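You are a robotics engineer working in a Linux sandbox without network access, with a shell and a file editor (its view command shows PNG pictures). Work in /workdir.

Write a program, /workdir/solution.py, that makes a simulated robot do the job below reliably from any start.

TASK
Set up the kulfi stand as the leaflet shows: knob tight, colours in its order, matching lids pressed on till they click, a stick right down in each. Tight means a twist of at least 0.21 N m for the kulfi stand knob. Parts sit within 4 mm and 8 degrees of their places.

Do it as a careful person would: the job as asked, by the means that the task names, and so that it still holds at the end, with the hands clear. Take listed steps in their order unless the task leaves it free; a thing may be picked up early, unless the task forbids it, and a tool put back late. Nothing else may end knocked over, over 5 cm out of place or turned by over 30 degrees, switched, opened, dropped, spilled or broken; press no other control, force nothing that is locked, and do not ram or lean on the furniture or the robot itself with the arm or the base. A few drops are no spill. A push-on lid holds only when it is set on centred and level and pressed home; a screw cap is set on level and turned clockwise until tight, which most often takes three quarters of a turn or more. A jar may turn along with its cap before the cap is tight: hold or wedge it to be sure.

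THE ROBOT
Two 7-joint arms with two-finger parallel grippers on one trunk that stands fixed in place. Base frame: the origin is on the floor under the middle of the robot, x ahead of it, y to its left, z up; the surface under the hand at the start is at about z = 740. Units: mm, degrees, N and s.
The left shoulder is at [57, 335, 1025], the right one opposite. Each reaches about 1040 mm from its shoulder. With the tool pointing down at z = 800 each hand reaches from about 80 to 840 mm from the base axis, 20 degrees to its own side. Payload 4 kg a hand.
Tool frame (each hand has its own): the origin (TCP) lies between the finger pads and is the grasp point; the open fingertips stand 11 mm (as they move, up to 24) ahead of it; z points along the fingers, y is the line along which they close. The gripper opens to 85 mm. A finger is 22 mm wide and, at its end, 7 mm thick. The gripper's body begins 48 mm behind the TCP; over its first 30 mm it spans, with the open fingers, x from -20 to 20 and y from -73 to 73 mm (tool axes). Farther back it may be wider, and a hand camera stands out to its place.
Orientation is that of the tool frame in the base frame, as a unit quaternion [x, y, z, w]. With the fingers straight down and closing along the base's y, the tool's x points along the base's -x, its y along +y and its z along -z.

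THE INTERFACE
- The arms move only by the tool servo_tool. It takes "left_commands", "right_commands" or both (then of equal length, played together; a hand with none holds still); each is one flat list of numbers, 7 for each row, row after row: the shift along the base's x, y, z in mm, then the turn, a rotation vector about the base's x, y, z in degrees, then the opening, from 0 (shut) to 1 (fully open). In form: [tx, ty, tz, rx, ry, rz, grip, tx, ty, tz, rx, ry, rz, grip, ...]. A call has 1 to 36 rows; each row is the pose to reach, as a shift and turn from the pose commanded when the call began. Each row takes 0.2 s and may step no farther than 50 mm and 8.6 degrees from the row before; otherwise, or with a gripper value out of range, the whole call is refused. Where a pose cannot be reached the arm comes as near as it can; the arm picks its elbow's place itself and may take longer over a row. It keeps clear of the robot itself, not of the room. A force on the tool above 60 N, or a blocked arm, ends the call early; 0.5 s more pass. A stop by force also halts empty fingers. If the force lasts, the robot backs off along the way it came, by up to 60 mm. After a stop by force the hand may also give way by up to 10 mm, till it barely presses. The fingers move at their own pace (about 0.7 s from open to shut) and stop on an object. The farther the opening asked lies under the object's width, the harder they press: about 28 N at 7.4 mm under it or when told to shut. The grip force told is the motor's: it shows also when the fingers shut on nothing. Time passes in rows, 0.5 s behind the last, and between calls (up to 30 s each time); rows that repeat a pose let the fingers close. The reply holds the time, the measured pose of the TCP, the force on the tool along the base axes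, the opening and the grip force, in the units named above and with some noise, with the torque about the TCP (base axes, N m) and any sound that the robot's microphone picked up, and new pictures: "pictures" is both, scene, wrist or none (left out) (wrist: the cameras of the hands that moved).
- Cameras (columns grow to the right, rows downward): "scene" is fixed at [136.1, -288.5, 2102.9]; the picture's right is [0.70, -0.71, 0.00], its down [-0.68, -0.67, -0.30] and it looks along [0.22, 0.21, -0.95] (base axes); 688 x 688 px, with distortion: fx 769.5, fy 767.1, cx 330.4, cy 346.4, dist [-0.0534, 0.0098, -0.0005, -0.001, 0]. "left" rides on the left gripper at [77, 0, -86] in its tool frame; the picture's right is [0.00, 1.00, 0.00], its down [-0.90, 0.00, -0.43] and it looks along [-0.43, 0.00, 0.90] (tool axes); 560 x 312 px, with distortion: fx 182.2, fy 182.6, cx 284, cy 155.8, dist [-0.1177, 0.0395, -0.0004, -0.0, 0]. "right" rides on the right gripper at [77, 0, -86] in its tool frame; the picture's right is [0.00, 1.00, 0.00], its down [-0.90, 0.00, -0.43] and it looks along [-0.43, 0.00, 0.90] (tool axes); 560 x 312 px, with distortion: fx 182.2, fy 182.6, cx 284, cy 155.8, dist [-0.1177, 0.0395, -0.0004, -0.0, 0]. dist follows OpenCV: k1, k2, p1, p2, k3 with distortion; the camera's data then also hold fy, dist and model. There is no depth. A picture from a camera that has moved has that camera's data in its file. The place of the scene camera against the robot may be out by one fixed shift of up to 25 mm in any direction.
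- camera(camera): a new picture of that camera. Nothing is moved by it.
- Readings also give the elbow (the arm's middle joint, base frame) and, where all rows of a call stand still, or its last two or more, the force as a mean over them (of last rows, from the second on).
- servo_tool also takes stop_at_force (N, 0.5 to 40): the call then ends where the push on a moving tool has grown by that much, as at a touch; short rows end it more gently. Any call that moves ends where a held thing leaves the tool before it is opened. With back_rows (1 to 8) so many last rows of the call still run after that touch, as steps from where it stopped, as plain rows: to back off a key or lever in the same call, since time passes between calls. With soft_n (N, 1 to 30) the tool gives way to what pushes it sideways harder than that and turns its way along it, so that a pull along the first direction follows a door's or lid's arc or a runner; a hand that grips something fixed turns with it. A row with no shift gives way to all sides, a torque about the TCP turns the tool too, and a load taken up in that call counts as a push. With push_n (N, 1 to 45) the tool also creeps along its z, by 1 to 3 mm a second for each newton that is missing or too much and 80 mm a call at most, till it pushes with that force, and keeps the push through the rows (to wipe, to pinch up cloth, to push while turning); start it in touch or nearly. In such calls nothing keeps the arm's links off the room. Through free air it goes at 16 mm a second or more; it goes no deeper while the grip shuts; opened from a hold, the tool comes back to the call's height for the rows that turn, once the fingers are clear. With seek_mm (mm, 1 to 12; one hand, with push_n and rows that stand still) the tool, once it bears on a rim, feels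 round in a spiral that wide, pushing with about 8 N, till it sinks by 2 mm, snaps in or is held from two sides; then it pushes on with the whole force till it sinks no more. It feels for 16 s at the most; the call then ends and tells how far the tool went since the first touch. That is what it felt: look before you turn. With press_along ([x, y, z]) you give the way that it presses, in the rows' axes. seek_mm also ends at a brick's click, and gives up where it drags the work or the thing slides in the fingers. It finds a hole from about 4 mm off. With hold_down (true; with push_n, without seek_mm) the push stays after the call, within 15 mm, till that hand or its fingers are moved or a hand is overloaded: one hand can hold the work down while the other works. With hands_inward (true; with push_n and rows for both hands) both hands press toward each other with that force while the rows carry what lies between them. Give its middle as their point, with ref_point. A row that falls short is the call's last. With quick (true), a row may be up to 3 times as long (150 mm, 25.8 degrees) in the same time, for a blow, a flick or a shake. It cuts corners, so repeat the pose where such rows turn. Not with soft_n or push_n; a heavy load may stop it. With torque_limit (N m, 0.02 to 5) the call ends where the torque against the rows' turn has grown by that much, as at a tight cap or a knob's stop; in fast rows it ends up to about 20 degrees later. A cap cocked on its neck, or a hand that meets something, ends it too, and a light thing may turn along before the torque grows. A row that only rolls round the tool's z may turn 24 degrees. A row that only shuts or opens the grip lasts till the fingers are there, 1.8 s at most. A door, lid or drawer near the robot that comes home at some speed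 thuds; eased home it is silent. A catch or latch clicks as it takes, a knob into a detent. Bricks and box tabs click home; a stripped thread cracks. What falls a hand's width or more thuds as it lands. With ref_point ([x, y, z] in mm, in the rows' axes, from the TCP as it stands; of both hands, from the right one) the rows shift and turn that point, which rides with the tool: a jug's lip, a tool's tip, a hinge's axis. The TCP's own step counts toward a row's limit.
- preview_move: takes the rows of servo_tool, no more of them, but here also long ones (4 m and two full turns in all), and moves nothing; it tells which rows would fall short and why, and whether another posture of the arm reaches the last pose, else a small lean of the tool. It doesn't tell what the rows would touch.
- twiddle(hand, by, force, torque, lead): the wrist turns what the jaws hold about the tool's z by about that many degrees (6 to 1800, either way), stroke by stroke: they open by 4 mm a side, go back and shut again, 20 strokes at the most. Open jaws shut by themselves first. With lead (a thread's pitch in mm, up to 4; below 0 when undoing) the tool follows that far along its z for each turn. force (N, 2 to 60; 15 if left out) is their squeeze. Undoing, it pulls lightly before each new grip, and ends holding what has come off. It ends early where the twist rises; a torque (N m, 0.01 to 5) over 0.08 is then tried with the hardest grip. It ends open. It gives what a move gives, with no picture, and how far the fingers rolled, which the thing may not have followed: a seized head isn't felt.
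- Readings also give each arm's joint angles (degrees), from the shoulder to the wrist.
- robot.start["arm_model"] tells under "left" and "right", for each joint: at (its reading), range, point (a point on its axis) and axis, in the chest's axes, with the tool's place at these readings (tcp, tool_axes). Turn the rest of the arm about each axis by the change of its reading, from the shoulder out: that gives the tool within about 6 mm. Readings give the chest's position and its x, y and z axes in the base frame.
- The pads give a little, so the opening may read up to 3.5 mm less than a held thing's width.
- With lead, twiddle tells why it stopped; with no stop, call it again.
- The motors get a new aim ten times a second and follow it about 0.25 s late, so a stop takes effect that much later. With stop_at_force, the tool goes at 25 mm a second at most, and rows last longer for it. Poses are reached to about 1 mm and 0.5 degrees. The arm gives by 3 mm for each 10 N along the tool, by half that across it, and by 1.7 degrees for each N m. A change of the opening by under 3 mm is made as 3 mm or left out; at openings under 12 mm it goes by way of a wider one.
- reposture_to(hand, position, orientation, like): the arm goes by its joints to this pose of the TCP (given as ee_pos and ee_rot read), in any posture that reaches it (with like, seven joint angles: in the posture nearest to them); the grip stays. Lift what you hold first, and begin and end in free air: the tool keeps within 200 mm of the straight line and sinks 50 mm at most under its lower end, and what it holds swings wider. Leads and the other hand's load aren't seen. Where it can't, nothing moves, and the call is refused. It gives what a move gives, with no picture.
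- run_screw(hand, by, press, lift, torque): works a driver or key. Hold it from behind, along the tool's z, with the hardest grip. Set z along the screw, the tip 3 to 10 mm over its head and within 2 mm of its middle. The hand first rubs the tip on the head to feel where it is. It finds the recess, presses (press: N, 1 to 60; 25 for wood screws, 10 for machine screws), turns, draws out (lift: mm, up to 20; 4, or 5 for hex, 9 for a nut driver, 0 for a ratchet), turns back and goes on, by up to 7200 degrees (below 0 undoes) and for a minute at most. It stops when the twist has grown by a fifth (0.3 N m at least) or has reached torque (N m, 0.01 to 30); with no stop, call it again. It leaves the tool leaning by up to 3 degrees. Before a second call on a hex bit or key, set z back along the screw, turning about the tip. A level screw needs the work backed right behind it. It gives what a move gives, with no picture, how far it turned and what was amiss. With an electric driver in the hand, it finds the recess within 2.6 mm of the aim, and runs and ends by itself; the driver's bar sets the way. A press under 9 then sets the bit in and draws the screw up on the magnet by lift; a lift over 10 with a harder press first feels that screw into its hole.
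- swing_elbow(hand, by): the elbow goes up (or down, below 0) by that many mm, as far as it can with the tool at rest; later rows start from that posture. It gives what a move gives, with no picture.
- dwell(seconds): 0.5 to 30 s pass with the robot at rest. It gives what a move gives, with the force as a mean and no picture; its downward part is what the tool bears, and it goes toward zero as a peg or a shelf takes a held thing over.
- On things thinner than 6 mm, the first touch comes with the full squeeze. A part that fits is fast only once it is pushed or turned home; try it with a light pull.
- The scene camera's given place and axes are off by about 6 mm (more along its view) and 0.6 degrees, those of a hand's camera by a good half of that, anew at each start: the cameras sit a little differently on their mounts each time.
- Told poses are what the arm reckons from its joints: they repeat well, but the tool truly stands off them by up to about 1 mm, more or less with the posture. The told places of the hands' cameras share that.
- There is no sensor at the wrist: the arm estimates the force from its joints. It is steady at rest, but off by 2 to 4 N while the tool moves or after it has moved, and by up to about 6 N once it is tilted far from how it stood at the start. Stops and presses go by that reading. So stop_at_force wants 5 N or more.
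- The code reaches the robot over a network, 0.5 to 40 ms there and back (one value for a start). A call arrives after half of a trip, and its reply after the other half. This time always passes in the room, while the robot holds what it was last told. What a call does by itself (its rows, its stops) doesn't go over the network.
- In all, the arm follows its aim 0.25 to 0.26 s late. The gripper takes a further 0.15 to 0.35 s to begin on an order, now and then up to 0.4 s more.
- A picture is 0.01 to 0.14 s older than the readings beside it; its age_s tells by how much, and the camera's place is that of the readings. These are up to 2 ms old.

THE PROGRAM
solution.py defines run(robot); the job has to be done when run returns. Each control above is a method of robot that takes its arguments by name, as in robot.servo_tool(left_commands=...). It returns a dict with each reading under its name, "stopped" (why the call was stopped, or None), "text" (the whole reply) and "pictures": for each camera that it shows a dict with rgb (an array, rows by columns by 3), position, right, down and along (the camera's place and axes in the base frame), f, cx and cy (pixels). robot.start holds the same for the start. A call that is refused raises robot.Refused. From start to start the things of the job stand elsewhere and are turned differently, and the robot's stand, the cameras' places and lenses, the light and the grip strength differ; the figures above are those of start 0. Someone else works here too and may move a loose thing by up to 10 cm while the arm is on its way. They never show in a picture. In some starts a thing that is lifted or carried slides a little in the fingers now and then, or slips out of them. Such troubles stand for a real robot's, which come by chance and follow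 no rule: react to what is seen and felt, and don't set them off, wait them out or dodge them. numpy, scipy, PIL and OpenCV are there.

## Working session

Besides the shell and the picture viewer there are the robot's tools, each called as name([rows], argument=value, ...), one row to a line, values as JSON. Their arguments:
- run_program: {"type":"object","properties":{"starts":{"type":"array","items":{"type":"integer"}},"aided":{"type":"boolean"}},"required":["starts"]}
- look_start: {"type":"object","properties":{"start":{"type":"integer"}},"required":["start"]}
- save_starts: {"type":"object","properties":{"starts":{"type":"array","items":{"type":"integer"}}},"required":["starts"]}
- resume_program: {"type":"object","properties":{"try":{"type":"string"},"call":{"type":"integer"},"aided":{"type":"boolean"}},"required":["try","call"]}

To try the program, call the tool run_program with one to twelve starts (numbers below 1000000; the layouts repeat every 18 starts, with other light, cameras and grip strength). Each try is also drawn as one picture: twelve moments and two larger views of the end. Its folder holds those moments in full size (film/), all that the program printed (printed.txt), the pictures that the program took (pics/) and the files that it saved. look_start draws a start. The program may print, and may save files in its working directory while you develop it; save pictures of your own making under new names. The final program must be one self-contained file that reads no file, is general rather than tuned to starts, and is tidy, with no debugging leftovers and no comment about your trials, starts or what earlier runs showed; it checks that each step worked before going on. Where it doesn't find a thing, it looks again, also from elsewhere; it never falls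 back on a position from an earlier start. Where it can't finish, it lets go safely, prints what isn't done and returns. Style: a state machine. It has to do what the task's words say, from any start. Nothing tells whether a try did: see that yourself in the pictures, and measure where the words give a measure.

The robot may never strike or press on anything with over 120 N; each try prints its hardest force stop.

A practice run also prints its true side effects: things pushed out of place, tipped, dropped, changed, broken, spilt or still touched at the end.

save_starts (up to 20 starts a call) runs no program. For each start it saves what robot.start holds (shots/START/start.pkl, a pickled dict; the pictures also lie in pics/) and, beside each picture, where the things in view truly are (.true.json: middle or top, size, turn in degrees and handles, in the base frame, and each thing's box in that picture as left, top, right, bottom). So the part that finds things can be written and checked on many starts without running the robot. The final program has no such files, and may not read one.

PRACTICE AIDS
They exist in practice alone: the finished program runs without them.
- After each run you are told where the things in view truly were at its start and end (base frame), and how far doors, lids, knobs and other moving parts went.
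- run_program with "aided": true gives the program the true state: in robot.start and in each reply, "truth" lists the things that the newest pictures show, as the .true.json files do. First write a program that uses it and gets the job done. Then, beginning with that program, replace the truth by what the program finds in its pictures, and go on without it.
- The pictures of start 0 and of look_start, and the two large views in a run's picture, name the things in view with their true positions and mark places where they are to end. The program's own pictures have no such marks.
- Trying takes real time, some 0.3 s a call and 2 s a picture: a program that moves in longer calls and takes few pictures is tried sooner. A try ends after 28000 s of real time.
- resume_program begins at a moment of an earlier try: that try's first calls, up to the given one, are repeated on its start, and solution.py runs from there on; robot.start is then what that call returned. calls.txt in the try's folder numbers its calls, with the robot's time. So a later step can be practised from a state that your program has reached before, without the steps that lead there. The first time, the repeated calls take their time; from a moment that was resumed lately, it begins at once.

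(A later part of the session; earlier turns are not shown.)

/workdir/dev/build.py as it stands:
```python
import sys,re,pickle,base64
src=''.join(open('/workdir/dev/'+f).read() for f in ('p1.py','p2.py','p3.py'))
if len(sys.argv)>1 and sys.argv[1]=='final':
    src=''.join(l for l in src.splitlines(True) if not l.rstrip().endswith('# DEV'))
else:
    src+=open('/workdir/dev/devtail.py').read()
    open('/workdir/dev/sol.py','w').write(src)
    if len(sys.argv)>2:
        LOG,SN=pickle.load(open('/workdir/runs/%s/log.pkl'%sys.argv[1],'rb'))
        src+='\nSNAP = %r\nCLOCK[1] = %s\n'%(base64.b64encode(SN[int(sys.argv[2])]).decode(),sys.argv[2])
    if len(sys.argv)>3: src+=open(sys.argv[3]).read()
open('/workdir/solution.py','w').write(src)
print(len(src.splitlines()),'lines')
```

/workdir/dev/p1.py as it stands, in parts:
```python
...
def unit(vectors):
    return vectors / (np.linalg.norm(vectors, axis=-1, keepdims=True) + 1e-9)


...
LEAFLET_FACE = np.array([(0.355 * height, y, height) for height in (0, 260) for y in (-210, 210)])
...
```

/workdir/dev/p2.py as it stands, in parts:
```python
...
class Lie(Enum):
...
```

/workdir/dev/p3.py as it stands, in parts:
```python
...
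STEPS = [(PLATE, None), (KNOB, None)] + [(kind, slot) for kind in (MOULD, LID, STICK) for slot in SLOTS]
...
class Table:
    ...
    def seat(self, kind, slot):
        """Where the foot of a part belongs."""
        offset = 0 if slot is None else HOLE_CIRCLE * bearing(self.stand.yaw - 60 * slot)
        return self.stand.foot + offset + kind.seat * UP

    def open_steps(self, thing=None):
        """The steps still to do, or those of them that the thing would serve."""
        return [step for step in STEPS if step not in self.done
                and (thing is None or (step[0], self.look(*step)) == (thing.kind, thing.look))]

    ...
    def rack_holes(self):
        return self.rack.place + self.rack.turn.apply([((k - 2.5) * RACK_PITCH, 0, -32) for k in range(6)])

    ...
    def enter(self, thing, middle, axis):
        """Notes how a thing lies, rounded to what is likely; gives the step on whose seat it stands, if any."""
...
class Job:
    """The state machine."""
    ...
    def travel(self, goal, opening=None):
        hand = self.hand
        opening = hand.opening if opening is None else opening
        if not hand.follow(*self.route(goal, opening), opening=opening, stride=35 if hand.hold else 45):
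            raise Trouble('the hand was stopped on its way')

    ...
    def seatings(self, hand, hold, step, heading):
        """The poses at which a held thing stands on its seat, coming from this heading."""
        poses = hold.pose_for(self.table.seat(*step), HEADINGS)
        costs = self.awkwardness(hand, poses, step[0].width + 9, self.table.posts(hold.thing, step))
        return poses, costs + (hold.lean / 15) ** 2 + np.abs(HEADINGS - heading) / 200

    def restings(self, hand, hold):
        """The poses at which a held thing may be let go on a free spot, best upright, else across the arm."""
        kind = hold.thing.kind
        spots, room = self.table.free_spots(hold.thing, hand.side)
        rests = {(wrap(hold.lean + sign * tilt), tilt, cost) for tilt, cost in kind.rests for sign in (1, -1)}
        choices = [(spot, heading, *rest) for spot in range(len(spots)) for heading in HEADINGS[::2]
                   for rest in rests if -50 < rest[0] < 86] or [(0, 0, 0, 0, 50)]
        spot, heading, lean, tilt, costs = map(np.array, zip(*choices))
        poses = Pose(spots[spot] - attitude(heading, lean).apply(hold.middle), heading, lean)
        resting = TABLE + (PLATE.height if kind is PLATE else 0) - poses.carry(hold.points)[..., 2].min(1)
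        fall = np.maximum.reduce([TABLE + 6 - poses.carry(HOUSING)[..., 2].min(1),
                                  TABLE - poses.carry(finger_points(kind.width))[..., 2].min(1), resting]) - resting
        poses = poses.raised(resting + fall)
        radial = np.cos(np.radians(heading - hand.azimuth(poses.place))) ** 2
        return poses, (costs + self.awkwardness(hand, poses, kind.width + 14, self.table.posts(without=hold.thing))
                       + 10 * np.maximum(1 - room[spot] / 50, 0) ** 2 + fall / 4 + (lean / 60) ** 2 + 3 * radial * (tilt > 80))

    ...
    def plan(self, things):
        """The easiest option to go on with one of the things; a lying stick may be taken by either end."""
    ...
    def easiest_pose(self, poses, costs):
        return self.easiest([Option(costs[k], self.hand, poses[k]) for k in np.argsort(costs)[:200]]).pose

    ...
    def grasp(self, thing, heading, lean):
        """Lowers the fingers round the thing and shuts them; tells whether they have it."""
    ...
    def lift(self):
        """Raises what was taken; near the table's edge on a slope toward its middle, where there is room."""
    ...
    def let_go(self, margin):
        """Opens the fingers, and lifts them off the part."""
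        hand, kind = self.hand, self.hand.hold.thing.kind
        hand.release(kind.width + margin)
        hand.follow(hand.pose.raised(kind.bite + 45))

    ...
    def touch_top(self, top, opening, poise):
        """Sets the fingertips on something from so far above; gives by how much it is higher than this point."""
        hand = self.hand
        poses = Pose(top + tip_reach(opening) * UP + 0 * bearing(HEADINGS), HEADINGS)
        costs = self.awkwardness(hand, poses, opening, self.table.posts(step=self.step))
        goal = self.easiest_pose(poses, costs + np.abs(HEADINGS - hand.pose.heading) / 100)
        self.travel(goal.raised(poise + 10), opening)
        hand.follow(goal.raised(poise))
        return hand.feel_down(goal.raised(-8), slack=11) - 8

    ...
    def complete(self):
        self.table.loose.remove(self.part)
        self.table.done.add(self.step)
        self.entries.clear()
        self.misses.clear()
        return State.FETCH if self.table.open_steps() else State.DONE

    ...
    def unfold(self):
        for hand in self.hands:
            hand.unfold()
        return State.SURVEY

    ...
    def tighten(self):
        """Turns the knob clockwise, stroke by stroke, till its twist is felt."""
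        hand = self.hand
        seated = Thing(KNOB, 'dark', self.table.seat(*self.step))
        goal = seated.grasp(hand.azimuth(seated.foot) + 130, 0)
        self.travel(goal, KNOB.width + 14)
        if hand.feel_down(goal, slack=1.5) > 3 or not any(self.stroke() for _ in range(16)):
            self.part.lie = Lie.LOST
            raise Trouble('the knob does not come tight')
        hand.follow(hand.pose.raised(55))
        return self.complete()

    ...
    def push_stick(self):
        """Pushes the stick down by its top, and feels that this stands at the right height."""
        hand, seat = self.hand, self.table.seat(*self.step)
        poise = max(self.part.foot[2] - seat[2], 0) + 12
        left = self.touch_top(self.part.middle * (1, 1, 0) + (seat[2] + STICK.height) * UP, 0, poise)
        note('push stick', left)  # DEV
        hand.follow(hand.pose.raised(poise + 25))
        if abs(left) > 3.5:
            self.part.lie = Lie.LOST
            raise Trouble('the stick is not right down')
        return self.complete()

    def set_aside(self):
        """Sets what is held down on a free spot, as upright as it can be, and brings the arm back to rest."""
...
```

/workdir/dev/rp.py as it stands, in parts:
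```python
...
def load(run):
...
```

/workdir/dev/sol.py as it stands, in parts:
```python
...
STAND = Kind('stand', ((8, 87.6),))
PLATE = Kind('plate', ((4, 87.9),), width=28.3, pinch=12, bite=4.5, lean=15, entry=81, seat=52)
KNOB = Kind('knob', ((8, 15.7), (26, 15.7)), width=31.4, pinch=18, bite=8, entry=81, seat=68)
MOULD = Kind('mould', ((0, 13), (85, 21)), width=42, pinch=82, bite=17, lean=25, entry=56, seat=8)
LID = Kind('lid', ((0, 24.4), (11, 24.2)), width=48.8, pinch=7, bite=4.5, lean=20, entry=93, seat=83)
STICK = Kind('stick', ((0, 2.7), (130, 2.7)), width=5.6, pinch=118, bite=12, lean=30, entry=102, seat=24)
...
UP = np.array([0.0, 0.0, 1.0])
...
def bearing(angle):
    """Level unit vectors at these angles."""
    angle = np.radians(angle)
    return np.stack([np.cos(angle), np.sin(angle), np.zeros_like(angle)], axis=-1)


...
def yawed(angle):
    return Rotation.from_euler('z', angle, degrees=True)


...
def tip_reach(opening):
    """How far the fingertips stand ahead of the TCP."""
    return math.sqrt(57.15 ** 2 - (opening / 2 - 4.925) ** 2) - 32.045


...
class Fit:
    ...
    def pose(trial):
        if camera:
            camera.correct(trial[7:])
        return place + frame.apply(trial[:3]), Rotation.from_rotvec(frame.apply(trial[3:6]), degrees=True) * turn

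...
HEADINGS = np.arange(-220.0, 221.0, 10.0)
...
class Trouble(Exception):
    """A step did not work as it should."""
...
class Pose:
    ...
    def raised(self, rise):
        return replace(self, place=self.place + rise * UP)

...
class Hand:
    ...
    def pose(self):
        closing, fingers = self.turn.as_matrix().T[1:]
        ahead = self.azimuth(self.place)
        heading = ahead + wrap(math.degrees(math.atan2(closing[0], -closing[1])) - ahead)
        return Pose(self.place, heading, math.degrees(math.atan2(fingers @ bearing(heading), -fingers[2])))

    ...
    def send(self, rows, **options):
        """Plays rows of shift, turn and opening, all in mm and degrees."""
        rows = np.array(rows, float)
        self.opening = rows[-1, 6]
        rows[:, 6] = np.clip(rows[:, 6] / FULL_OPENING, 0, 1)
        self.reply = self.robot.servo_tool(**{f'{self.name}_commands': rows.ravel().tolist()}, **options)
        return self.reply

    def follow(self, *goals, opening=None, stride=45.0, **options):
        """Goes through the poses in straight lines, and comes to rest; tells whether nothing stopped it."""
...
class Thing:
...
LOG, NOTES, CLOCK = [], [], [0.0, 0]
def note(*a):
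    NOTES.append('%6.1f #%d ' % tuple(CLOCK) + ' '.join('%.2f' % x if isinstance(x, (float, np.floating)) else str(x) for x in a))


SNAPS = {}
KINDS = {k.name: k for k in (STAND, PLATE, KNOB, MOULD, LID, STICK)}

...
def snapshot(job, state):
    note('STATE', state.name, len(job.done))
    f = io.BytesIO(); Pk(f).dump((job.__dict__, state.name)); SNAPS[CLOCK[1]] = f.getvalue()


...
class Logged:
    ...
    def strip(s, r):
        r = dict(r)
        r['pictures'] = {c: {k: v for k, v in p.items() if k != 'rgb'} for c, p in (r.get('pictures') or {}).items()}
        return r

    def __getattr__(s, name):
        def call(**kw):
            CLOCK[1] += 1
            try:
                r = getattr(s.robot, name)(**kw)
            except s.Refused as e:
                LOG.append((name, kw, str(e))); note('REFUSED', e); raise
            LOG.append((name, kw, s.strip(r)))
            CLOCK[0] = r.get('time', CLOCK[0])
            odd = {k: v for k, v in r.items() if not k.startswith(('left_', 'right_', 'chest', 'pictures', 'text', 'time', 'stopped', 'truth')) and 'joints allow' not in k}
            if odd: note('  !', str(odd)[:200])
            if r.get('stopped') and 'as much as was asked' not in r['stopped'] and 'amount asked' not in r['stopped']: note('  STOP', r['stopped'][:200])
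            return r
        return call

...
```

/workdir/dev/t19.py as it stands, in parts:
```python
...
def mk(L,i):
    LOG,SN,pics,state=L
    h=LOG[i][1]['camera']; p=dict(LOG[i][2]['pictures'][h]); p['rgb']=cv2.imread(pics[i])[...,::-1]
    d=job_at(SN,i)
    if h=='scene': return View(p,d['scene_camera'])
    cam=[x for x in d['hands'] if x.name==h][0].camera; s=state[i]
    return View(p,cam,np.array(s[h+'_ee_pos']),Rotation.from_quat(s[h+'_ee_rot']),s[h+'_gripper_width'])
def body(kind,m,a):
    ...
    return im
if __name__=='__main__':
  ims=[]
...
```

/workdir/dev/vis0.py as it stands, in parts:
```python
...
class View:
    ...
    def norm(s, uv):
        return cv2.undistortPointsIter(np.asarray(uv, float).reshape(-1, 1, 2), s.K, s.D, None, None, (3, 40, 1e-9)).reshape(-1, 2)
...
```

```bash
cd /workdir/dev; python - <<'E'
s=open('p3.py').read()
s=s.replace("poses = Pose(top + tip_reach(opening) * UP + 0 * bearing(HEADINGS), HEADINGS)","poses = Pose(np.tile(top, (len(HEADINGS), 1)), HEADINGS).raised(tip_reach(opening))")
s=s.replace("""            self.part.lie = Lie.LOST
            raise Trouble('the knob does not come tight')""","""            raise Trouble('the knob does not come tight')""")
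s=s.replace("""            self.part.lie = Lie.LOST
            raise Trouble('the stick is not right down')""","""            raise Trouble('the stick is not right down')""")
open('p3.py','w').write(s)
s=open('devtail.py').read()
s=s.replace("note('STATE', state.name, len(job.done))","note('STATE', state.name, len(job.table.done))")
s=s.replace("'stopped', 'truth'))","'stopped', 'truth', 'taken'))")
s=s.replace("            LOG.append((name, kw, s.strip(r)))\n","            LOG.append((name, kw, s.strip(r)))\n            if r.get('truth'): TRUTH[:] = r['truth']\n            if name == 'preview_move':\n                if 'fall short' in r['text']: note('  PREVIEW', r['text'][:260].replace('\\n', ' '))\n                return r\n")
s=s.replace("SNAPS = {}\n","""SNAPS, TRUTH = {}, []


def truth_near(thing):
    c = [t for t in TRUTH if thing.kind.name in t['name']]
    if not c: return ''
    t = min(c, key=lambda t: np.linalg.norm(t['centre'] - thing.middle))
    return 'TRUE %s tilt %s d %s' % (t['centre'], t['tilt'], (thing.middle - t['centre']).round(1))


def spoil(job, goal):
    return goal


""")
open('devtail.py','w').write(s)
E
python build.py; ls /workdir/shots | head -30
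cat > u1.py <<'E'
import pickle,time
from sol import *
class Fake:
    class Refused(Exception): pass
    def __init__(s,k):
        s.start=pickle.load(open('/workdir/shots/%d/start.pkl'%k,'rb')); s.r=dict(s.start)
    def preview_move(s,**kw): return {'text':'ok'}
    def servo_tool(s,**kw):
        for h in('left','right'):
            if h+'_commands' in kw:
                rows=np.array(kw[h+'_commands']).reshape(-1,7); assert len(rows)<=36
                prev=np.zeros(7)
                for row in rows:
                    assert np.linalg.norm(row[:3]-prev[:3])<=50.01
                    a=np.degrees((Rotation.from_rotvec(row[3:6],degrees=True)*Rotation.from_rotvec(prev[3:6],degrees=True).inv()).magnitude()); assert a<8.6 or (np.abs(row[3:5]).max()<1e-6 and a<24),a
                    prev=row
                s.r=dict(s.r); s.r[h+'_ee_pos']=np.add(s.r[h+'_ee_pos'],row[:3]); s.r[h+'_ee_rot']=(Rotation.from_rotvec(row[3:6],degrees=True)*Rotation.from_quat(s.r[h+'_ee_rot'])).as_quat()
                if row[6]>0: s.r[h+'_gripper_width']=row[6]*85
                else: s.r[h+'_gripper_width']=s.w
        s.r['stopped']=None; return s.r
    def reposture_to(s,hand,position,orientation,like):
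        s.r=dict(s.r); s.r[hand+'_ee_pos']=position; s.r[hand+'_ee_rot']=orientation; return s.r
def mk():
    rob=Fake(0); job=Job(rob); job.unfold(); T=job.table
    T.stand=Thing(STAND,'light',np.array([540,-43,740.]),30); T.order=('pink','green','yellow')*2
    T.rack=Fit(np.array([632,-354,780.]),yawed(62),1,0); T.leaflet=np.array([780,0,740.])+LEAFLET_FACE
    T.loose=[Thing(STICK,'cane',h) for h in T.rack_holes()]+[Thing(PLATE,'light',np.array([541,195,740.])),Thing(KNOB,'dark',np.array([391,-119,740.]))]
    T.loose+=[Thing(MOULD,c,np.array([*p,740.])) for c,p in zip(T.order,[(279,263),(452,352),(352,271),(395,140),(320,168),(353,32)])]
    T.loose+=[Thing(LID,c,np.array([*p,740.])) for c,p in zip(T.order,[(300,-280),(350,-200),(450,-170),(420,-350),(480,-260),(350,-400)])]
    return rob,job,T
def go(rob,job,things):
    t=time.time(); o=job.plan(things); t=time.time()-t; rob.w=o.thing.kind.width
    job.travel(o.pose.raised(30),o.thing.kind.width+14); assert job.grasp(o.thing,o.pose.heading,o.pose.lean); job.lift()
    job.part,job.step=o.thing,o.step
    print([n[11:] for n in NOTES if 'plan' in n or 'lift' in n],'%.1fs'%t); NOTES.clear(); return o
if __name__=='__main__':
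    rob,job,T=mk()
    while T.open_steps():
        k=T.open_steps()[0][0]; o=go(rob,job,[x for x in T.loose if x.kind is k]); h=job.hand
        p=job.easiest_pose(*job.seatings(h,h.hold,job.step,h.pose.heading)); job.travel(p); h.follow(p); job.let_go(9)
        assert np.linalg.norm(o.thing.foot-T.seat(*o.step))<0.5,(o.thing.foot,T.seat(*o.step)); job.complete()
    for kind,look,mid,axis in [(MOULD,'pink',(480,300,758),(0.99,0,0.1)),(MOULD,'pink',(480,300,758),(-0.99,0,0.1)),(MOULD,'pink',(400,400,758),(0,0.99,0.1)),(LID,'pink',(400,-270,752.5),(0,0,-1)),(LID,'pink',(400,-270,752.5),(0.3,0.1,-0.95)),
        (KNOB,'dark',(380,-50,753),(0,0,-1)),(KNOB,'dark',(380,-50,755.7),(1,0,0)),(STICK,'cane',(520,-420,742.7),(1,0,0)),(STICK,'cane',(520,-420,742.7),(0,1,0)),(STICK,'cane',(720,-420,742.7),(1,-0.2,0)),(STICK,'cane',(450,-250,742.7),(1,0.2,0))]:
        rob,job,T=mk()
        if kind is not KNOB: T.done={s for s in STEPS if (PLATE,KNOB,MOULD,LID,STICK).index(s[0])<(PLATE,KNOB,MOULD,LID,STICK).index(kind)}
        T.loose=[x for x in T.loose if any((x.kind,x.look)==(s[0],T.look(*s)) for s in T.open_steps())]
        th=[x for x in T.loose if (x.kind,x.look)==(kind,look)][0]; print('---',kind.name,mid,axis)
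        for n in range(3):
            T.enter(th,np.array(mid,float),unit(np.array(axis,float)))
            if th.lie is Lie.READY: break
            o=go(rob,job,[th])
            if o.step: break
            job.set_aside(); print('    ',[n[11:] for n in NOTES if 'aside ' in n][0],'->',th.middle,th.tilt); NOTES.clear()
            mid,axis=th.middle,th.axis
            if kind is LID and th.tilt<70: break
E
python u1.py
```

```text
1912 lines
0
1
10
11
12
13
14
15
16
17
2
3
4
5
6
7
8
9
['lan plate light READY to None cost 2.01 left lean 0 heading -20.00 from [541. 195. 740.] holdlean 0.00', 'ift [ 0.  0. 98.]'] 0.2s
['lan knob dark READY to None cost 0.85 left lean 0 heading -50.00 from [ 391. -119.  740.] holdlean 0.00', 'ift [ 99.   0. 102.]'] 0.0s
['lan mould yellow READY to 5 cost 1.03 left lean 0 heading -50.00 from [353.  32. 740.] holdlean 0.00', 'ift [120.   0. 102.]'] 1.1s
['lan mould pink READY to 0 cost 1.41 left lean 5 heading 0.00 from [395. 140. 740.] holdlean 5.00', 'ift [ 95.51   0.   102.  ]'] 0.8s
['lan mould green READY to 1 cost 2.70 left lean 10 heading -50.00 from [452. 352. 740.] holdlean 10.00', 'ift [ 38.65   0.   102.  ]'] 0.6s
['lan mould green READY to 4 cost 1.71 left lean 0 heading -30.00 from [320. 168. 740.] holdlean 0.00', 'ift [120.   0. 102.]'] 0.5s
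['lan mould pink READY to 3 cost 3.13 left lean -10 heading -20.00 from [279. 263. 740.] holdlean -10.00', 'ift [ 91.93 -77.13 102.  ]'] 0.3s
['lan mould yellow READY to 2 cost 3.42 left lean 10 heading 70.00 from [352. 271. 740.] holdlean 10.00', 'ift [120.   0. 102.]'] 0.2s
['lan lid yellow READY to 5 cost 2.42 left lean 0 heading -70.00 from [ 450. -170.  740.] holdlean 0.00', 'ift [ 40.   0. 102.]'] 1.1s
['lan lid green READY to 1 cost 3.44 right lean 0 heading 10.00 from [ 480. -260.  740.] holdlean 0.00', 'ift [ 10.   0. 102.]'] 0.7s
['lan lid green READY to 4 cost 3.04 right lean -10 heading 30.00 from [ 350. -200.  740.] holdlean -10.00', 'ift [120.   0. 102.]'] 0.5s
['lan lid yellow READY to 2 cost 3.74 right lean -10 heading -10.00 from [ 350. -400.  740.] holdlean -10.00', 'ift [120.   0. 102.]'] 0.4s
['lan lid pink READY to 0 cost 3.96 right lean -5 heading 0.00 from [ 420. -350.  740.] holdlean -5.00', 'ift [ 68.5   0.  102. ]'] 0.3s
['lan lid pink READY to 3 cost 4.69 right lean -15 heading 10.00 from [ 300. -280.  740.] holdlean -15.00', 'ift [120.   0. 102.]'] 0.1s
['lan stick cane READY to 0 cost 1.48 right lean 5 heading 30.00 from [ 678.95 -265.71  748.  ] holdlean 5.00', 'ift [ 0.  0. 94.]'] 1.5s
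['lan stick cane READY to 5 cost 1.51 right lean 0 heading 20.00 from [ 660.17 -301.02  748.  ] holdlean 0.00', 'ift [ 0.  0. 94.]'] 1.3s
['lan stick cane READY to 1 cost 1.60 right lean 0 heading 20.00 from [ 641.39 -336.34  748.  ] holdlean 0.00', 'ift [ 0.  0. 94.]'] 1.1s
['lan stick cane READY to 4 cost 1.77 right lean 0 heading 20.00 from [ 622.61 -371.66  748.  ] holdlean 0.00', 'ift [ 0.  0. 94.]'] 0.8s
['lan stick cane READY to 2 cost 1.92 right lean 0 heading 20.00 from [ 603.83 -406.98  748.  ] holdlean 0.00', 'ift [ 0.  0. 94.]'] 0.5s
['lan stick cane READY to 3 cost 2.11 right lean 0 heading -10.00 from [ 585.05 -442.29  748.  ] holdlean 0.00', 'ift [ 0.  0. 94.]'] 0.2s
--- mould (480, 300, 758) (0.99, 0, 0.1)
['lan mould pink ASTRAY to ASIDE cost -4.00 left lean -30 heading 0.00 from [437.72 300.   753.56] holdlean 54.23', 'ift [  0.   0. 102.]'] 0.4s
     side mould Pose(place=array([617.19, 175.13, 825.48]), heading=np.float64(60.0), lean=np.float64(54.23211110208587)) tilt 0.00 -> [620.  180.  778.5] 5.186069207822525e-15
--- mould (480, 300, 758) (-0.99, 0, 0.1)
['lan mould pink ASTRAY to ASIDE cost 19.97 left lean -5 heading -140.00 from [522.28 300.   753.56] holdlean 77.49', 'ift [ 46.69 -16.99 103.76]'] 0.5s
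     side mould Pose(place=array([620.98, 185.57, 823.26]), heading=np.float64(-100.0), lean=np.float64(77.48835202956627)) tilt 0.00 -> [620.  180.  778.5] 2.1872929764215602e-14
--- mould (400, 400, 758) (0, 0.99, 0.1)
['lan mould pink ASTRAY to ASIDE cost -3.66 left lean -45 heading 90.00 from [400.   357.72 753.56] holdlean 39.23', 'ift [ 68.94  57.85 102.  ]'] 0.7s
     side mould Pose(place=array([616.09, 178.58, 826.54]), heading=np.float64(20.0), lean=np.float64(39.23211110208587)) tilt 0.00 -> [620.  180.  778.5] 7.043206823553137e-15
--- lid (400, -270, 752.5) (0, 0, -1)
['lan lid pink ASTRAY to ASIDE cost 6.28 left lean -40 heading 50.00 from [ 400. -270.  758.] holdlean 140.00', 'ift [63.5  53.29 95.  ]'] 0.9s
     side lid Pose(place=array([604.07, 183.08, 774.69]), heading=np.float64(-100.0), lean=np.float64(80.0)) tilt 60.00 -> [600.   160.   771.46] 60.00000000000001
--- lid (400, -270, 752.5) (0.3, 0.1, -0.95)
['lan lid pink ASTRAY to ASIDE cost 1.83 right lean -45 heading 20.00 from [ 398.35 -270.55  758.08] holdlean 116.60', 'ift [ 78.13   0.   101.99]'] 1.1s
     side lid Pose(place=array([ 462.96, -476.79,  766.72]), heading=np.float64(100.0), lean=np.float64(71.59528330063347)) tilt 45.00 -> [ 460.   -460.    757.14] 45.000000000000014
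--- knob (380, -50, 753) (0, 0, -1)
['lan knob dark ASTRAY to ASIDE cost 6.87 right lean -40 heading 10.00 from [380. -50. 766.] holdlean 140.00', 'ift [ 24.96  43.22 102.  ]'] 1.4s
     side knob Pose(place=array([ 577.39, -205.21,  765.98]), heading=np.float64(-80.0), lean=np.float64(50.00000000000003)) tilt 90.00 -> [ 580.   -220.    751.64] 89.99999999999999
['lan knob dark ASTRAY to ASIDE cost -2.78 right lean 35 heading 90.00 from [ 577.74 -207.2   755.7 ] holdlean -55.00', 'ift [  0.     0.   101.94]'] 1.3s
     side knob Pose(place=array([ 465.25, -469.1 ,  770.48]), heading=np.float64(-60.0), lean=np.float64(-45.0)) tilt -10.00 -> [ 460.   -460.    750.19] 10.000000000000005
--- knob (380, -50, 755.7) (1, 0, 0)
['lan knob dark ASTRAY to ASIDE cost -5.18 right lean -40 heading 0.00 from [367.  -50.  755.7] holdlean 50.00', 'ift [  0.   0. 102.]'] 1.3s
     side knob Pose(place=array([ 633.84, -149.33,  768.34]), heading=np.float64(-60.0), lean=np.float64(50.0)) tilt 0.00 -> [ 640. -160.  749.] 2.0998302382600548e-14
--- stick (520, -420, 742.7) (1, 0, 0)
['lan stick cane ASTRAY to ASIDE cost 4.43 right lean -10 heading 0.00 from [ 585.  -420.   742.7] holdlean -100.00', 'ift [ 20.73   0.   137.21]'] 0.6s
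     side stick Pose(place=array([ 414.63, -483.93,  766.59]), heading=np.float64(60.0), lean=np.float64(-10.0)) tilt -90.00 -> [ 440.  -440.   743.7] 90.00000000000001
['lan stick cane ASTRAY to 4 cost 3.58 left lean 65 heading -110.00 from [ 407.5  -496.29  742.7 ] holdlean -25.00', 'ift [ 18.28   6.65 107.  ]'] 2.4s
--- stick (520, -420, 742.7) (0, 1, 0)
['lan stick cane ASTRAY to 3 cost -0.00 right lean 65 heading 90.00 from [ 520.  -355.   742.7] holdlean -25.00', 'ift [  0.   0. 107.]'] 2.6s
--- stick (720, -420, 742.7) (1, -0.2, 0)
['lan stick cane ASTRAY to ASIDE cost 4.50 right lean 15 heading -10.00 from [ 656.26 -407.25  742.7 ] holdlean 105.00', 'ift [  0.   0. 107.]'] 0.9s
     side stick Pose(place=array([ 451.38, -231.14,  767.06]), heading=np.float64(100.0), lean=np.float64(15.0)) tilt 90.00 -> [ 460.  -280.   743.7] 90.0
['lan stick cane ASTRAY to 3 cost 2.68 right lean 65 heading 100.00 from [ 448.71 -215.99  742.7 ] holdlean -25.00', 'ift [ 18.74   0.   107.  ]'] 2.6s
--- stick (450, -250, 742.7) (1, 0.2, 0)
['lan stick cane ASTRAY to ASIDE cost 3.52 right lean -10 heading 10.00 from [ 513.74 -237.25  742.7 ] holdlean -100.00', 'ift [ 89.74   0.   107.  ]'] 1.3s
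     side stick Pose(place=array([ 414.63, -483.93,  766.59]), heading=np.float64(60.0), lean=np.float64(-10.0)) tilt -90.00 -> [ 440.  -440.   743.7] 90.00000000000001
['lan stick cane ASTRAY to 4 cost 3.58 left lean 65 heading -110.00 from [ 407.5  -496.29  742.7 ] holdlean -25.00', 'ift [ 18.28   6.65 107.  ]'] 2.3s
```

```bash
cd /workdir/dev; sed -i 's/for rest in rests if -50 < rest\[0\] < 86\]/for rest in rests if abs(rest[0]) < 86]/' p3.py; cat > x3.py <<'E'

SPOILT = set()
def spoil(job, goal):
    n = len(job.table.done)
    size = {0: 2.5, 1: 2.5, 3: 6, 9: 2.5, 11: 2.0, 15: 3, 17: 2}.get(n)
    if not size or n in SPOILT or int(job.stand_for[job.hands[0]].foot[0]) % 2: return goal
    SPOILT.add(n)
    d = size * bearing(np.float64(37 * n + job.table.stand.foot[1] * 7))
    note('SPOIL', d)
    return replace(goal, place=goal.place + d)
E
python build.py; cat x3.py >> /workdir/solution.py; python u1.py | grep -A2 -- "--- mould"
```

```text
1912 lines
--- mould (480, 300, 758) (0.99, 0, 0.1)
['lan mould pink ASTRAY to ASIDE cost -4.00 left lean -30 heading 0.00 from [437.72 300.   753.56] holdlean 54.23', 'ift [  0.   0. 102.]'] 0.4s
     side mould Pose(place=array([617.19, 175.13, 825.48]), heading=np.float64(60.0), lean=np.float64(54.23211110208587)) tilt 0.00 -> [620.  180.  778.5] 5.186069207822525e-15
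--- mould (480, 300, 758) (-0.99, 0, 0.1)
['lan mould pink ASTRAY to ASIDE cost 17.79 right lean 15 heading 40.00 from [522.28 300.   753.56] holdlean -67.49', 'ift [ 38.65 -32.43 103.76]'] 0.5s
     side mould Pose(place=array([ 462.68, -455.36,  824.22]), heading=np.float64(60.0), lean=np.float64(-67.48835202956626)) tilt 0.00 -> [ 460.  -460.   778.5] 1.111787465941994e-14
--- mould (400, 400, 758) (0, 0.99, 0.1)
['lan mould pink ASTRAY to ASIDE cost -3.66 left lean -45 heading 90.00 from [400.   357.72 753.56] holdlean 39.23', 'ift [ 68.94  57.85 102.  ]'] 0.7s
     side mould Pose(place=array([616.09, 178.58, 826.54]), heading=np.float64(20.0), lean=np.float64(39.23211110208587)) tilt 0.00 -> [620.  180.  778.5] 7.043206823553137e-15
```

run_program(starts=[18,19,20,21,22,23,24,25,26,27,28,29], aided=true)

```text
start 18: the program did not end by itself; ended at 687 s after 282 calls; force stops 0; side effects: ku lid is still touched; picture: runs/020_start18/film.png
truly, at the start (base frame, mm): kulfi stand middle [540.0, -43.0, 780.0], turned -93.0 degrees; holed kulfi plate middle [541.0, 195.0, 748.0], turned -96.0 degrees; filled kulfi mould middle [353.0, 32.0, 782.0], turned 2.0 degrees; kulfi stick middle [679.0, -265.0, 813.0], turned -118.0 degrees; filled kulfi mould middle [452.0, 352.0, 782.0], turned 150.0 degrees; kulfi stick middle [662.0, -302.0, 813.0], turned -118.0 degrees; filled kulfi mould middle [279.0, 263.0, 782.0], turned 107.0 degrees; kulfi stick middle [642.0, -336.0, 813.0], turned -118.0 degrees; filled kulfi mould middle [352.0, 270.0, 782.0], turned 136.0 degrees; kulfi stick middle [624.0, -373.0, 813.0], turned -118.0 degrees; filled kulfi mould middle [320.0, 168.0, 782.0], turned 44.0 degrees; kulfi stick middle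 [605.0, -408.0, 813.0], turned -118.0 degrees; filled kulfi mould middle [395.0, 139.0, 782.0], turned 69.0 degrees; kulfi stick middle [585.0, -442.0, 813.0], turned -118.0 degrees; kulfi stand knob middle [391.0, -119.0, 753.0], turned -119.0 degrees; kulfi mould lid middle [343.0, -427.0, 749.0], turned -40.0 degrees
truly, at the end (base frame, mm): kulfi stand middle [544.0, -43.0, 780.0], turned -93.0 degrees; holed kulfi plate middle [544.0, -44.0, 800.0], turned -93.0 degrees; filled kulfi mould middle [547.0, 19.0, 791.0], turned 3.0 degrees; kulfi stick middle [679.0, -265.0, 813.0], turned -118.0 degrees; filled kulfi mould middle [596.0, -77.0, 791.0], turned 150.0 degrees; kulfi stick middle [662.0, -302.0, 813.0], turned -118.0 degrees; filled kulfi mould middle [489.0, -72.0, 791.0], turned 28.0 degrees; kulfi stick middle [642.0, -336.0, 813.0], turned -118.0 degrees; filled kulfi mould middle [541.0, -106.0, 790.0], turned 66.0 degrees; kulfi stick middle [624.0, -373.0, 813.0], turned -118.0 degrees; filled kulfi mould middle [493.0, -10.0, 790.0], turned 54.0 degrees; kulfi stick middle [605.0, -408.0, 813.0], turned -118.0 degrees; filled kulfi mould middle [599.0, -15.0, 791.0], turned 69.0 degrees; kulfi stick middle [585.0, -442.0, 813.0], turned -118.0 degrees; kulfi stand knob middle [544.0, -43.0, 821.0], turned -148.0 degrees; kulfi mould lid middle [343.0, -427.0, 749.0], turned -40.0 degrees

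start 19: the program ran to its end; ended at 1147 s after 516 calls; force stops 0; side effects: none; picture: runs/020_start19/film.png
truly, at the start (base frame, mm): kulfi stand middle [576.0, 39.0, 780.0], turned -95.0 degrees; holed kulfi plate middle [674.0, 364.0, 748.0], turned 9.0 degrees; filled kulfi mould middle [487.0, 317.0, 782.0], turned -163.0 degrees; kulfi stick middle [720.0, -71.0, 813.0], turned -76.0 degrees; filled kulfi mould middle [779.0, 57.0, 782.0], turned -166.0 degrees; kulfi stick middle [732.0, -110.0, 813.0], turned -76.0 degrees; filled kulfi mould middle [420.0, 312.0, 782.0], turned -169.0 degrees; kulfi stick middle [740.0, -149.0, 813.0], turned -76.0 degrees; filled kulfi mould middle [440.0, 404.0, 782.0], turned -18.0 degrees; kulfi stick middle [752.0, -188.0, 813.0], turned -76.0 degrees; filled kulfi mould middle [521.0, 201.0, 782.0], turned -128.0 degrees; kulfi stick middle [761.0, -227.0, 813.0], turned -76.0 degrees; filled kulfi mould middle [434.0, 163.0, 782.0], turned -3.0 degrees; kulfi stick middle [769.0, -265.0, 813.0], turned -76.0 degrees; kulfi stand knob middle [408.0, -47.0, 753.0], turned -126.0 degrees; kulfi mould lid middle [448.0, -268.0, 749.0], turned -164.0 degrees
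truly, at the end (base frame, mm): kulfi stand middle [583.0, 34.0, 780.0], turned -99.0 degrees; holed kulfi plate middle [584.0, 34.0, 800.0], turned 21.0 degrees; filled kulfi mould middle [594.0, 96.0, 790.0], turned 149.0 degrees; kulfi stick middle [641.0, 55.0, 829.0], turned -76.0 degrees; filled kulfi mould middle [535.0, 73.0, 790.0], turned -94.0 degrees; kulfi stick middle [593.0, 96.0, 829.0], turned -71.0 degrees; filled kulfi mould middle [526.0, 11.0, 790.0], turned -170.0 degrees; kulfi stick middle [632.0, -6.0, 829.0], turned -78.0 degrees; filled kulfi mould middle [574.0, -28.0, 790.0], turned -8.0 degrees; kulfi stick middle [535.0, 73.0, 829.0], turned -74.0 degrees; filled kulfi mould middle [632.0, -6.0, 790.0], turned -156.0 degrees; kulfi stick middle [574.0, -28.0, 829.0], turned -75.0 degrees; filled kulfi mould middle [641.0, 56.0, 790.0], turned 11.0 degrees; kulfi stick middle [525.0, 11.0, 829.0], turned -75.0 degrees; kulfi stand knob middle [583.0, 34.0, 821.0], turned -148.0 degrees; kulfi mould lid middle [574.0, -28.0, 833.0], turned 177.0 degrees
1147 the kulfi stand is set up

start 20: the simulator could not run this start; take another

start 21: the program did not end by itself; ended at 403 s after 163 calls; force stops 0; side effects: ku mould is still touched; picture: runs/020_start21/film.png
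truly, at the start (base frame, mm): kulfi stand middle [512.0, -76.0, 780.0], turned -92.0 degrees; holed kulfi plate middle [566.0, 153.0, 748.0], turned -75.0 degrees; filled kulfi mould middle [355.0, 79.0, 782.0], turned -106.0 degrees; kulfi stick middle [616.0, -269.0, 813.0], turned -86.0 degrees; filled kulfi mould middle [314.0, -60.0, 782.0], turned 16.0 degrees; kulfi stick middle [621.0, -310.0, 813.0], turned -86.0 degrees; filled kulfi mould middle [473.0, 308.0, 782.0], turned 93.0 degrees; kulfi stick middle [623.0, -349.0, 813.0], turned -86.0 degrees; filled kulfi mould middle [407.0, 164.0, 782.0], turned 86.0 degrees; kulfi stick middle [627.0, -389.0, 813.0], turned -86.0 degrees; filled kulfi mould middle [360.0, 285.0, 782.0], turned 90.0 degrees; kulfi stick middle [630.0, -429.0, 813.0], turned -86.0 degrees; filled kulfi mould middle [339.0, 181.0, 782.0], turned 96.0 degrees; kulfi stick middle [632.0, -469.0, 813.0], turned -86.0 degrees; kulfi stand knob middle [380.0, -176.0, 753.0], turned 11.0 degrees; kulfi mould lid middle [412.0, -454.0, 749.0], turned -14.0 degrees
truly, at the end (base frame, mm): kulfi stand middle [515.0, -78.0, 780.0], turned -91.0 degrees; holed kulfi plate middle [515.0, -78.0, 800.0], turned -91.0 degrees; filled kulfi mould middle [516.0, -16.0, 790.0], turned -107.0 degrees; kulfi stick middle [616.0, -269.0, 813.0], turned -86.0 degrees; filled kulfi mould middle [567.0, -110.0, 791.0], turned 16.0 degrees; kulfi stick middle [621.0, -310.0, 813.0], turned -86.0 degrees; filled kulfi mould middle [473.0, 308.0, 782.0], turned 93.0 degrees; kulfi stick middle [623.0, -349.0, 813.0], turned -86.0 degrees; filled kulfi mould middle [465.0, 165.0, 894.0], turned 86.0 degrees; kulfi stick middle [627.0, -389.0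, 813.0], turned -86.0 degrees; filled kulfi mould middle [360.0, 285.0, 782.0], turned 90.0 degrees; kulfi stick middle [630.0, -429.0, 813.0], turned -86.0 degrees; filled kulfi mould middle [339.0, 181.0, 782.0], turned 96.0 degrees; kulfi stick middle [632.0, -469.0, 813.0], turned -86.0 degrees; kulfi stand knob middle [515.0, -78.0, 821.0], turned -19.0 degrees; kulfi mould lid middle [412.0, -454.0, 749.0], turned -14.0 degrees

start 22: the program did not end by itself; ended at 944 s after 409 calls; force stops 0; side effects: none; picture: runs/020_start22/film.png
truly, at the start (base frame, mm): kulfi stand middle [566.0, 57.0, 780.0], turned -84.0 degrees; holed kulfi plate middle [716.0, 323.0, 748.0], turned -38.0 degrees; filled kulfi mould middle [456.0, 209.0, 782.0], turned -80.0 degrees; kulfi stick middle [742.0, -157.0, 813.0], turned -122.0 degrees; filled kulfi mould middle [444.0, 273.0, 782.0], turned 86.0 degrees; kulfi stick middle [721.0, -193.0, 813.0], turned -122.0 degrees; filled kulfi mould middle [358.0, 373.0, 782.0], turned 147.0 degrees; kulfi stick middle [699.0, -225.0, 813.0], turned -122.0 degrees; filled kulfi mould middle [434.0, 418.0, 782.0], turned 85.0 degrees; kulfi stick middle [679.0, -260.0, 813.0], turned -122.0 degrees; filled kulfi mould middle [475.0, 346.0, 782.0], turned -22.0 degrees; kulfi stick middle [657.0, -294.0, 813.0], turned -122.0 degrees; filled kulfi mould middle [352.0, 41.0, 782.0], turned 93.0 degrees; kulfi stick middle [635.0, -327.0, 813.0], turned -122.0 degrees; kulfi stand knob middle [385.0, 101.0, 753.0], turned -20.0 degrees; kulfi mould lid middle [396.0, -304.0, 749.0], turned -110.0 degrees
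truly, at the end (base frame, mm): kulfi stand middle [569.0, 59.0, 780.0], turned -87.0 degrees; holed kulfi plate middle [569.0, 59.0, 800.0], turned -27.0 degrees; filled kulfi mould middle [566.0, 121.0, 790.0], turned -80.0 degrees; kulfi stick middle [621.0, 93.0, 829.0], turned -122.0 degrees; filled kulfi mould middle [624.0, 30.0, 790.0], turned 77.0 degrees; kulfi stick middle [566.0, 122.0, 829.0], turned -122.0 degrees; filled kulfi mould middle [517.0, 25.0, 790.0], turned 77.0 degrees; kulfi stick middle [699.0, -225.0, 813.0], turned -122.0 degrees; filled kulfi mould middle [571.0, -4.0, 790.0], turned 76.0 degrees; kulfi stick middle [678.0, -259.0, 813.0], turned -122.0 degrees; filled kulfi mould middle [513.0, 87.0, 791.0], turned -18.0 degrees; kulfi stick middle [656.0, -293.0, 813.0], turned -122.0 degrees; filled kulfi mould middle [621.0, 93.0, 790.0], turned 122.0 degrees; kulfi stick middle [635.0, -327.0, 813.0], turned -122.0 degrees; kulfi stand knob middle [569.0, 59.0, 821.0], turned -34.0 degrees; kulfi mould lid middle [571.0, -4.0, 833.0], turned -106.0 degrees

start 23: the program did not end by itself; ended at 131 s after 65 calls; force stops 0; side effects: none; picture: runs/020_start23/film.png
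truly, at the start (base frame, mm): kulfi stand middle [446.0, 80.0, 780.0], turned -91.0 degrees; holed kulfi plate middle [568.0, 344.0, 748.0], turned 172.0 degrees; filled kulfi mould middle [321.0, 328.0, 782.0], turned 3.0 degrees; kulfi stick middle [599.0, -1.0, 813.0], turned -81.0 degrees; filled kulfi mould middle [397.0, 469.0, 782.0], turned 118.0 degrees; kulfi stick middle [607.0, -40.0, 813.0], turned -81.0 degrees; filled kulfi mould middle [389.0, 353.0, 782.0], turned 88.0 degrees; kulfi stick middle [611.0, -80.0, 813.0], turned -81.0 degrees; filled kulfi mould middle [246.0, 327.0, 782.0], turned -90.0 degrees; kulfi stick middle [619.0, -120.0, 813.0], turned -81.0 degrees; filled kulfi mould middle [380.0, 241.0, 782.0], turned -56.0 degrees; kulfi stick middle [625.0, -159.0, 813.0], turned -81.0 degrees; filled kulfi mould middle [273.0, 188.0, 782.0], turned -136.0 degrees; kulfi stick middle [630.0, -198.0, 813.0], turned -81.0 degrees; kulfi stand knob middle [264.0, 117.0, 753.0], turned 157.0 degrees; kulfi mould lid middle [301.0, -274.0, 749.0], turned 122.0 degrees
truly, at the end (base frame, mm): kulfi stand middle [447.0, 76.0, 780.0], turned -86.0 degrees; holed kulfi plate middle [548.0, 300.0, 748.0], turned -179.0 degrees; filled kulfi mould middle [321.0, 328.0, 782.0], turned 3.0 degrees; kulfi stick middle [599.0, -1.0, 813.0], turned -81.0 degrees; filled kulfi mould middle [397.0, 469.0, 782.0], turned 118.0 degrees; kulfi stick middle [607.0, -40.0, 813.0], turned -81.0 degrees; filled kulfi mould middle [389.0, 353.0, 782.0], turned 88.0 degrees; kulfi stick middle [611.0, -80.0, 813.0], turned -81.0 degrees; filled kulfi mould middle [246.0, 327.0, 782.0], turned -90.0 degrees; kulfi stick middle [619.0, -120.0, 813.0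], turned -81.0 degrees; filled kulfi mould middle [380.0, 241.0, 782.0], turned -56.0 degrees; kulfi stick middle [625.0, -159.0, 813.0], turned -81.0 degrees; filled kulfi mould middle [273.0, 188.0, 782.0], turned -136.0 degrees; kulfi stick middle [630.0, -198.0, 813.0], turned -81.0 degrees; kulfi stand knob middle [264.0, 117.0, 753.0], turned 157.0 degrees; kulfi mould lid middle [301.0, -274.0, 749.0], turned 122.0 degrees

start 24: the simulator could not run this start; take another

start 25: the simulator could not run this start; take another

start 26: the program did not end by itself; ended at 362 s after 161 calls; force stops 0; side effects: none; picture: runs/020_start26/film.png
truly, at the start (base frame, mm): kulfi stand middle [620.0, -20.0, 780.0], turned -90.0 degrees; holed kulfi plate middle [702.0, 201.0, 748.0], turned -100.0 degrees; filled kulfi mould middle [462.0, 66.0, 782.0], turned -111.0 degrees; kulfi stick middle [727.0, -224.0, 813.0], turned -100.0 degrees; filled kulfi mould middle [441.0, 377.0, 782.0], turned -133.0 degrees; kulfi stick middle [722.0, -264.0, 813.0], turned -100.0 degrees; filled kulfi mould middle [468.0, 263.0, 782.0], turned 5.0 degrees; kulfi stick middle [714.0, -303.0, 813.0], turned -100.0 degrees; filled kulfi mould middle [555.0, 400.0, 782.0], turned -20.0 degrees; kulfi stick middle [708.0, -343.0, 813.0], turned -100.0 degrees; filled kulfi mould middle [473.0, -18.0, 782.0], turned 103.0 degrees; kulfi stick middle [702.0, -383.0, 813.0], turned -100.0 degrees; filled kulfi mould middle [446.0, 187.0, 782.0], turned 82.0 degrees; kulfi stick middle [693.0, -421.0, 813.0], turned -100.0 degrees; kulfi stand knob middle [407.0, -31.0, 753.0], turned -86.0 degrees; kulfi mould lid middle [423.0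, -366.0, 749.0], turned 15.0 degrees
truly, at the end (base frame, mm): kulfi stand middle [622.0, -18.0, 780.0], turned -97.0 degrees; holed kulfi plate middle [622.0, -18.0, 800.0], turned -97.0 degrees; filled kulfi mould middle [547.0, 61.0, 782.0], turned -115.0 degrees; kulfi stick middle [727.0, -224.0, 813.0], turned -100.0 degrees; filled kulfi mould middle [441.0, 377.0, 782.0], turned -133.0 degrees; kulfi stick middle [722.0, -264.0, 813.0], turned -100.0 degrees; filled kulfi mould middle [468.0, 263.0, 782.0], turned 5.0 degrees; kulfi stick middle [714.0, -303.0, 813.0], turned -100.0 degrees; filled kulfi mould middle [555.0, 400.0, 782.0], turned -20.0 degrees; kulfi stick middle [708.0, -343.0, 813.0], turned -100.0 degrees; filled kulfi mould middle [671.0, -57.0, 790.0], turned 85.0 degrees; kulfi stick middle [702.0, -383.0, 813.0], turned -100.0 degrees; filled kulfi mould middle [446.0, 187.0, 782.0], turned 82.0 degrees; kulfi stick middle [693.0, -421.0, 813.0], turned -100.0 degrees; kulfi stand knob middle [622.0, -18.0, 821.0], turned -121.0 degrees; kulfi mould lid middle [423.0, -366.0, 749.0], turned 15.0 degrees
336 FETCH: the mould slipped out of the fingers

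start 27: the simulator could not run this start; take another

start 28: the program did not end by itself; ended at 125 s after 72 calls; force stops 0; side effects: ku knob is still touched; picture: runs/020_start28/film.png
truly, at the start (base frame, mm): kulfi stand middle [562.0, -52.0, 780.0], turned -89.0 degrees; holed kulfi plate middle [675.0, 164.0, 748.0], turned -92.0 degrees; filled kulfi mould middle [354.0, 19.0, 782.0], turned -90.0 degrees; kulfi stick middle [643.0, -259.0, 813.0], turned -81.0 degrees; filled kulfi mould middle [502.0, 134.0, 782.0], turned -103.0 degrees; kulfi stick middle [651.0, -298.0, 813.0], turned -81.0 degrees; filled kulfi mould middle [488.0, 240.0, 782.0], turned 144.0 degrees; kulfi stick middle [656.0, -338.0, 813.0], turned -81.0 degrees; filled kulfi mould middle [462.0, 318.0, 782.0], turned -13.0 degrees; kulfi stick middle [664.0, -377.0, 813.0], turned -81.0 degrees; filled kulfi mould middle [397.0, -94.0, 782.0], turned -116.0 degrees; kulfi stick middle [670.0, -417.0, 813.0], turned -81.0 degrees; filled kulfi mould middle [431.0, 148.0, 782.0], turned 30.0 degrees; kulfi stick middle [675.0, -456.0, 813.0], turned -81.0 degrees; kulfi stand knob middle [420.0, 9.0, 753.0], turned -14.0 degrees; kulfi mould lid middle [384.0, -388.0, 749.0], turned 53.0 degrees
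truly, at the end (base frame, mm): kulfi stand middle [562.0, -52.0, 780.0], turned -89.0 degrees; holed kulfi plate middle [562.0, -52.0, 800.0], turned -89.0 degrees; filled kulfi mould middle [354.0, 19.0, 782.0], turned -90.0 degrees; kulfi stick middle [643.0, -259.0, 813.0], turned -81.0 degrees; filled kulfi mould middle [502.0, 134.0, 782.0], turned -103.0 degrees; kulfi stick middle [651.0, -298.0, 813.0], turned -81.0 degrees; filled kulfi mould middle [488.0, 240.0, 782.0], turned 144.0 degrees; kulfi stick middle [656.0, -338.0, 813.0], turned -81.0 degrees; filled kulfi mould middle [462.0, 318.0, 782.0], turned -13.0 degrees; kulfi stick middle [664.0, -377.0, 813.0], turned -81.0 degrees; filled kulfi mould middle [397.0, -94.0, 782.0], turned -116.0 degrees; kulfi stick middle [670.0, -417.0, 813.0], turned -81.0 degrees; filled kulfi mould middle [431.0, 148.0, 782.0], turned 30.0 degrees; kulfi stick middle [675.0, -456.0, 813.0], turned -81.0 degrees; kulfi stand knob middle [562.0, -52.0, 828.0], turned 86.0 degrees; kulfi mould lid middle [384.0, -388.0, 749.0], turned 53.0 degrees

start 29: the program did not end by itself; ended at 132 s after 77 calls; force stops 0; side effects: none; picture: runs/020_start29/film.png
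truly, at the start (base frame, mm): kulfi stand middle [570.0, 80.0, 780.0], turned -90.0 degrees; holed kulfi plate middle [679.0, 381.0, 748.0], turned -179.0 degrees; filled kulfi mould middle [411.0, 130.0, 782.0], turned 71.0 degrees; kulfi stick middle [669.0, -95.0, 813.0], turned -83.0 degrees; filled kulfi mould middle [514.0, 328.0, 782.0], turned -106.0 degrees; kulfi stick middle [675.0, -135.0, 813.0], turned -83.0 degrees; filled kulfi mould middle [378.0, 465.0, 782.0], turned 24.0 degrees; kulfi stick middle [678.0, -175.0, 813.0], turned -83.0 degrees; filled kulfi mould middle [443.0, 392.0, 782.0], turned -71.0 degrees; kulfi stick middle [685.0, -215.0, 813.0], turned -83.0 degrees; filled kulfi mould middle [328.0, 289.0, 782.0], turned -56.0 degrees; kulfi stick middle [689.0, -254.0, 813.0], turned -83.0 degrees; filled kulfi mould middle [528.0, 237.0, 782.0], turned -95.0 degrees; kulfi stick middle [692.0, -294.0, 813.0], turned -83.0 degrees; kulfi stand knob middle [413.0, 38.0, 753.0], turned 121.0 degrees; kulfi mould lid middle [396.0, -249.0, 749.0], turned -170.0 degrees
truly, at the end (base frame, mm): kulfi stand middle [570.0, 80.0, 780.0], turned -90.0 degrees; holed kulfi plate middle [569.0, 80.0, 800.0], turned -150.0 degrees; filled kulfi mould middle [411.0, 130.0, 782.0], turned 71.0 degrees; kulfi stick middle [669.0, -95.0, 813.0], turned -83.0 degrees; filled kulfi mould middle [514.0, 328.0, 782.0], turned -106.0 degrees; kulfi stick middle [675.0, -135.0, 813.0], turned -83.0 degrees; filled kulfi mould middle [378.0, 465.0, 782.0], turned 24.0 degrees; kulfi stick middle [678.0, -175.0, 813.0], turned -83.0 degrees; filled kulfi mould middle [443.0, 392.0, 782.0], turned -71.0 degrees; kulfi stick middle [685.0, -215.0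, 813.0], turned -83.0 degrees; filled kulfi mould middle [328.0, 289.0, 782.0], turned -56.0 degrees; kulfi stick middle [689.0, -254.0, 813.0], turned -83.0 degrees; filled kulfi mould middle [528.0, 237.0, 782.0], turned -95.0 degrees; kulfi stick middle [692.0, -294.0, 813.0], turned -83.0 degrees; kulfi stand knob middle [570.0, 80.0, 827.0], turned -48.0 degrees; kulfi mould lid middle [396.0, -249.0, 749.0], turned -170.0 degrees
```

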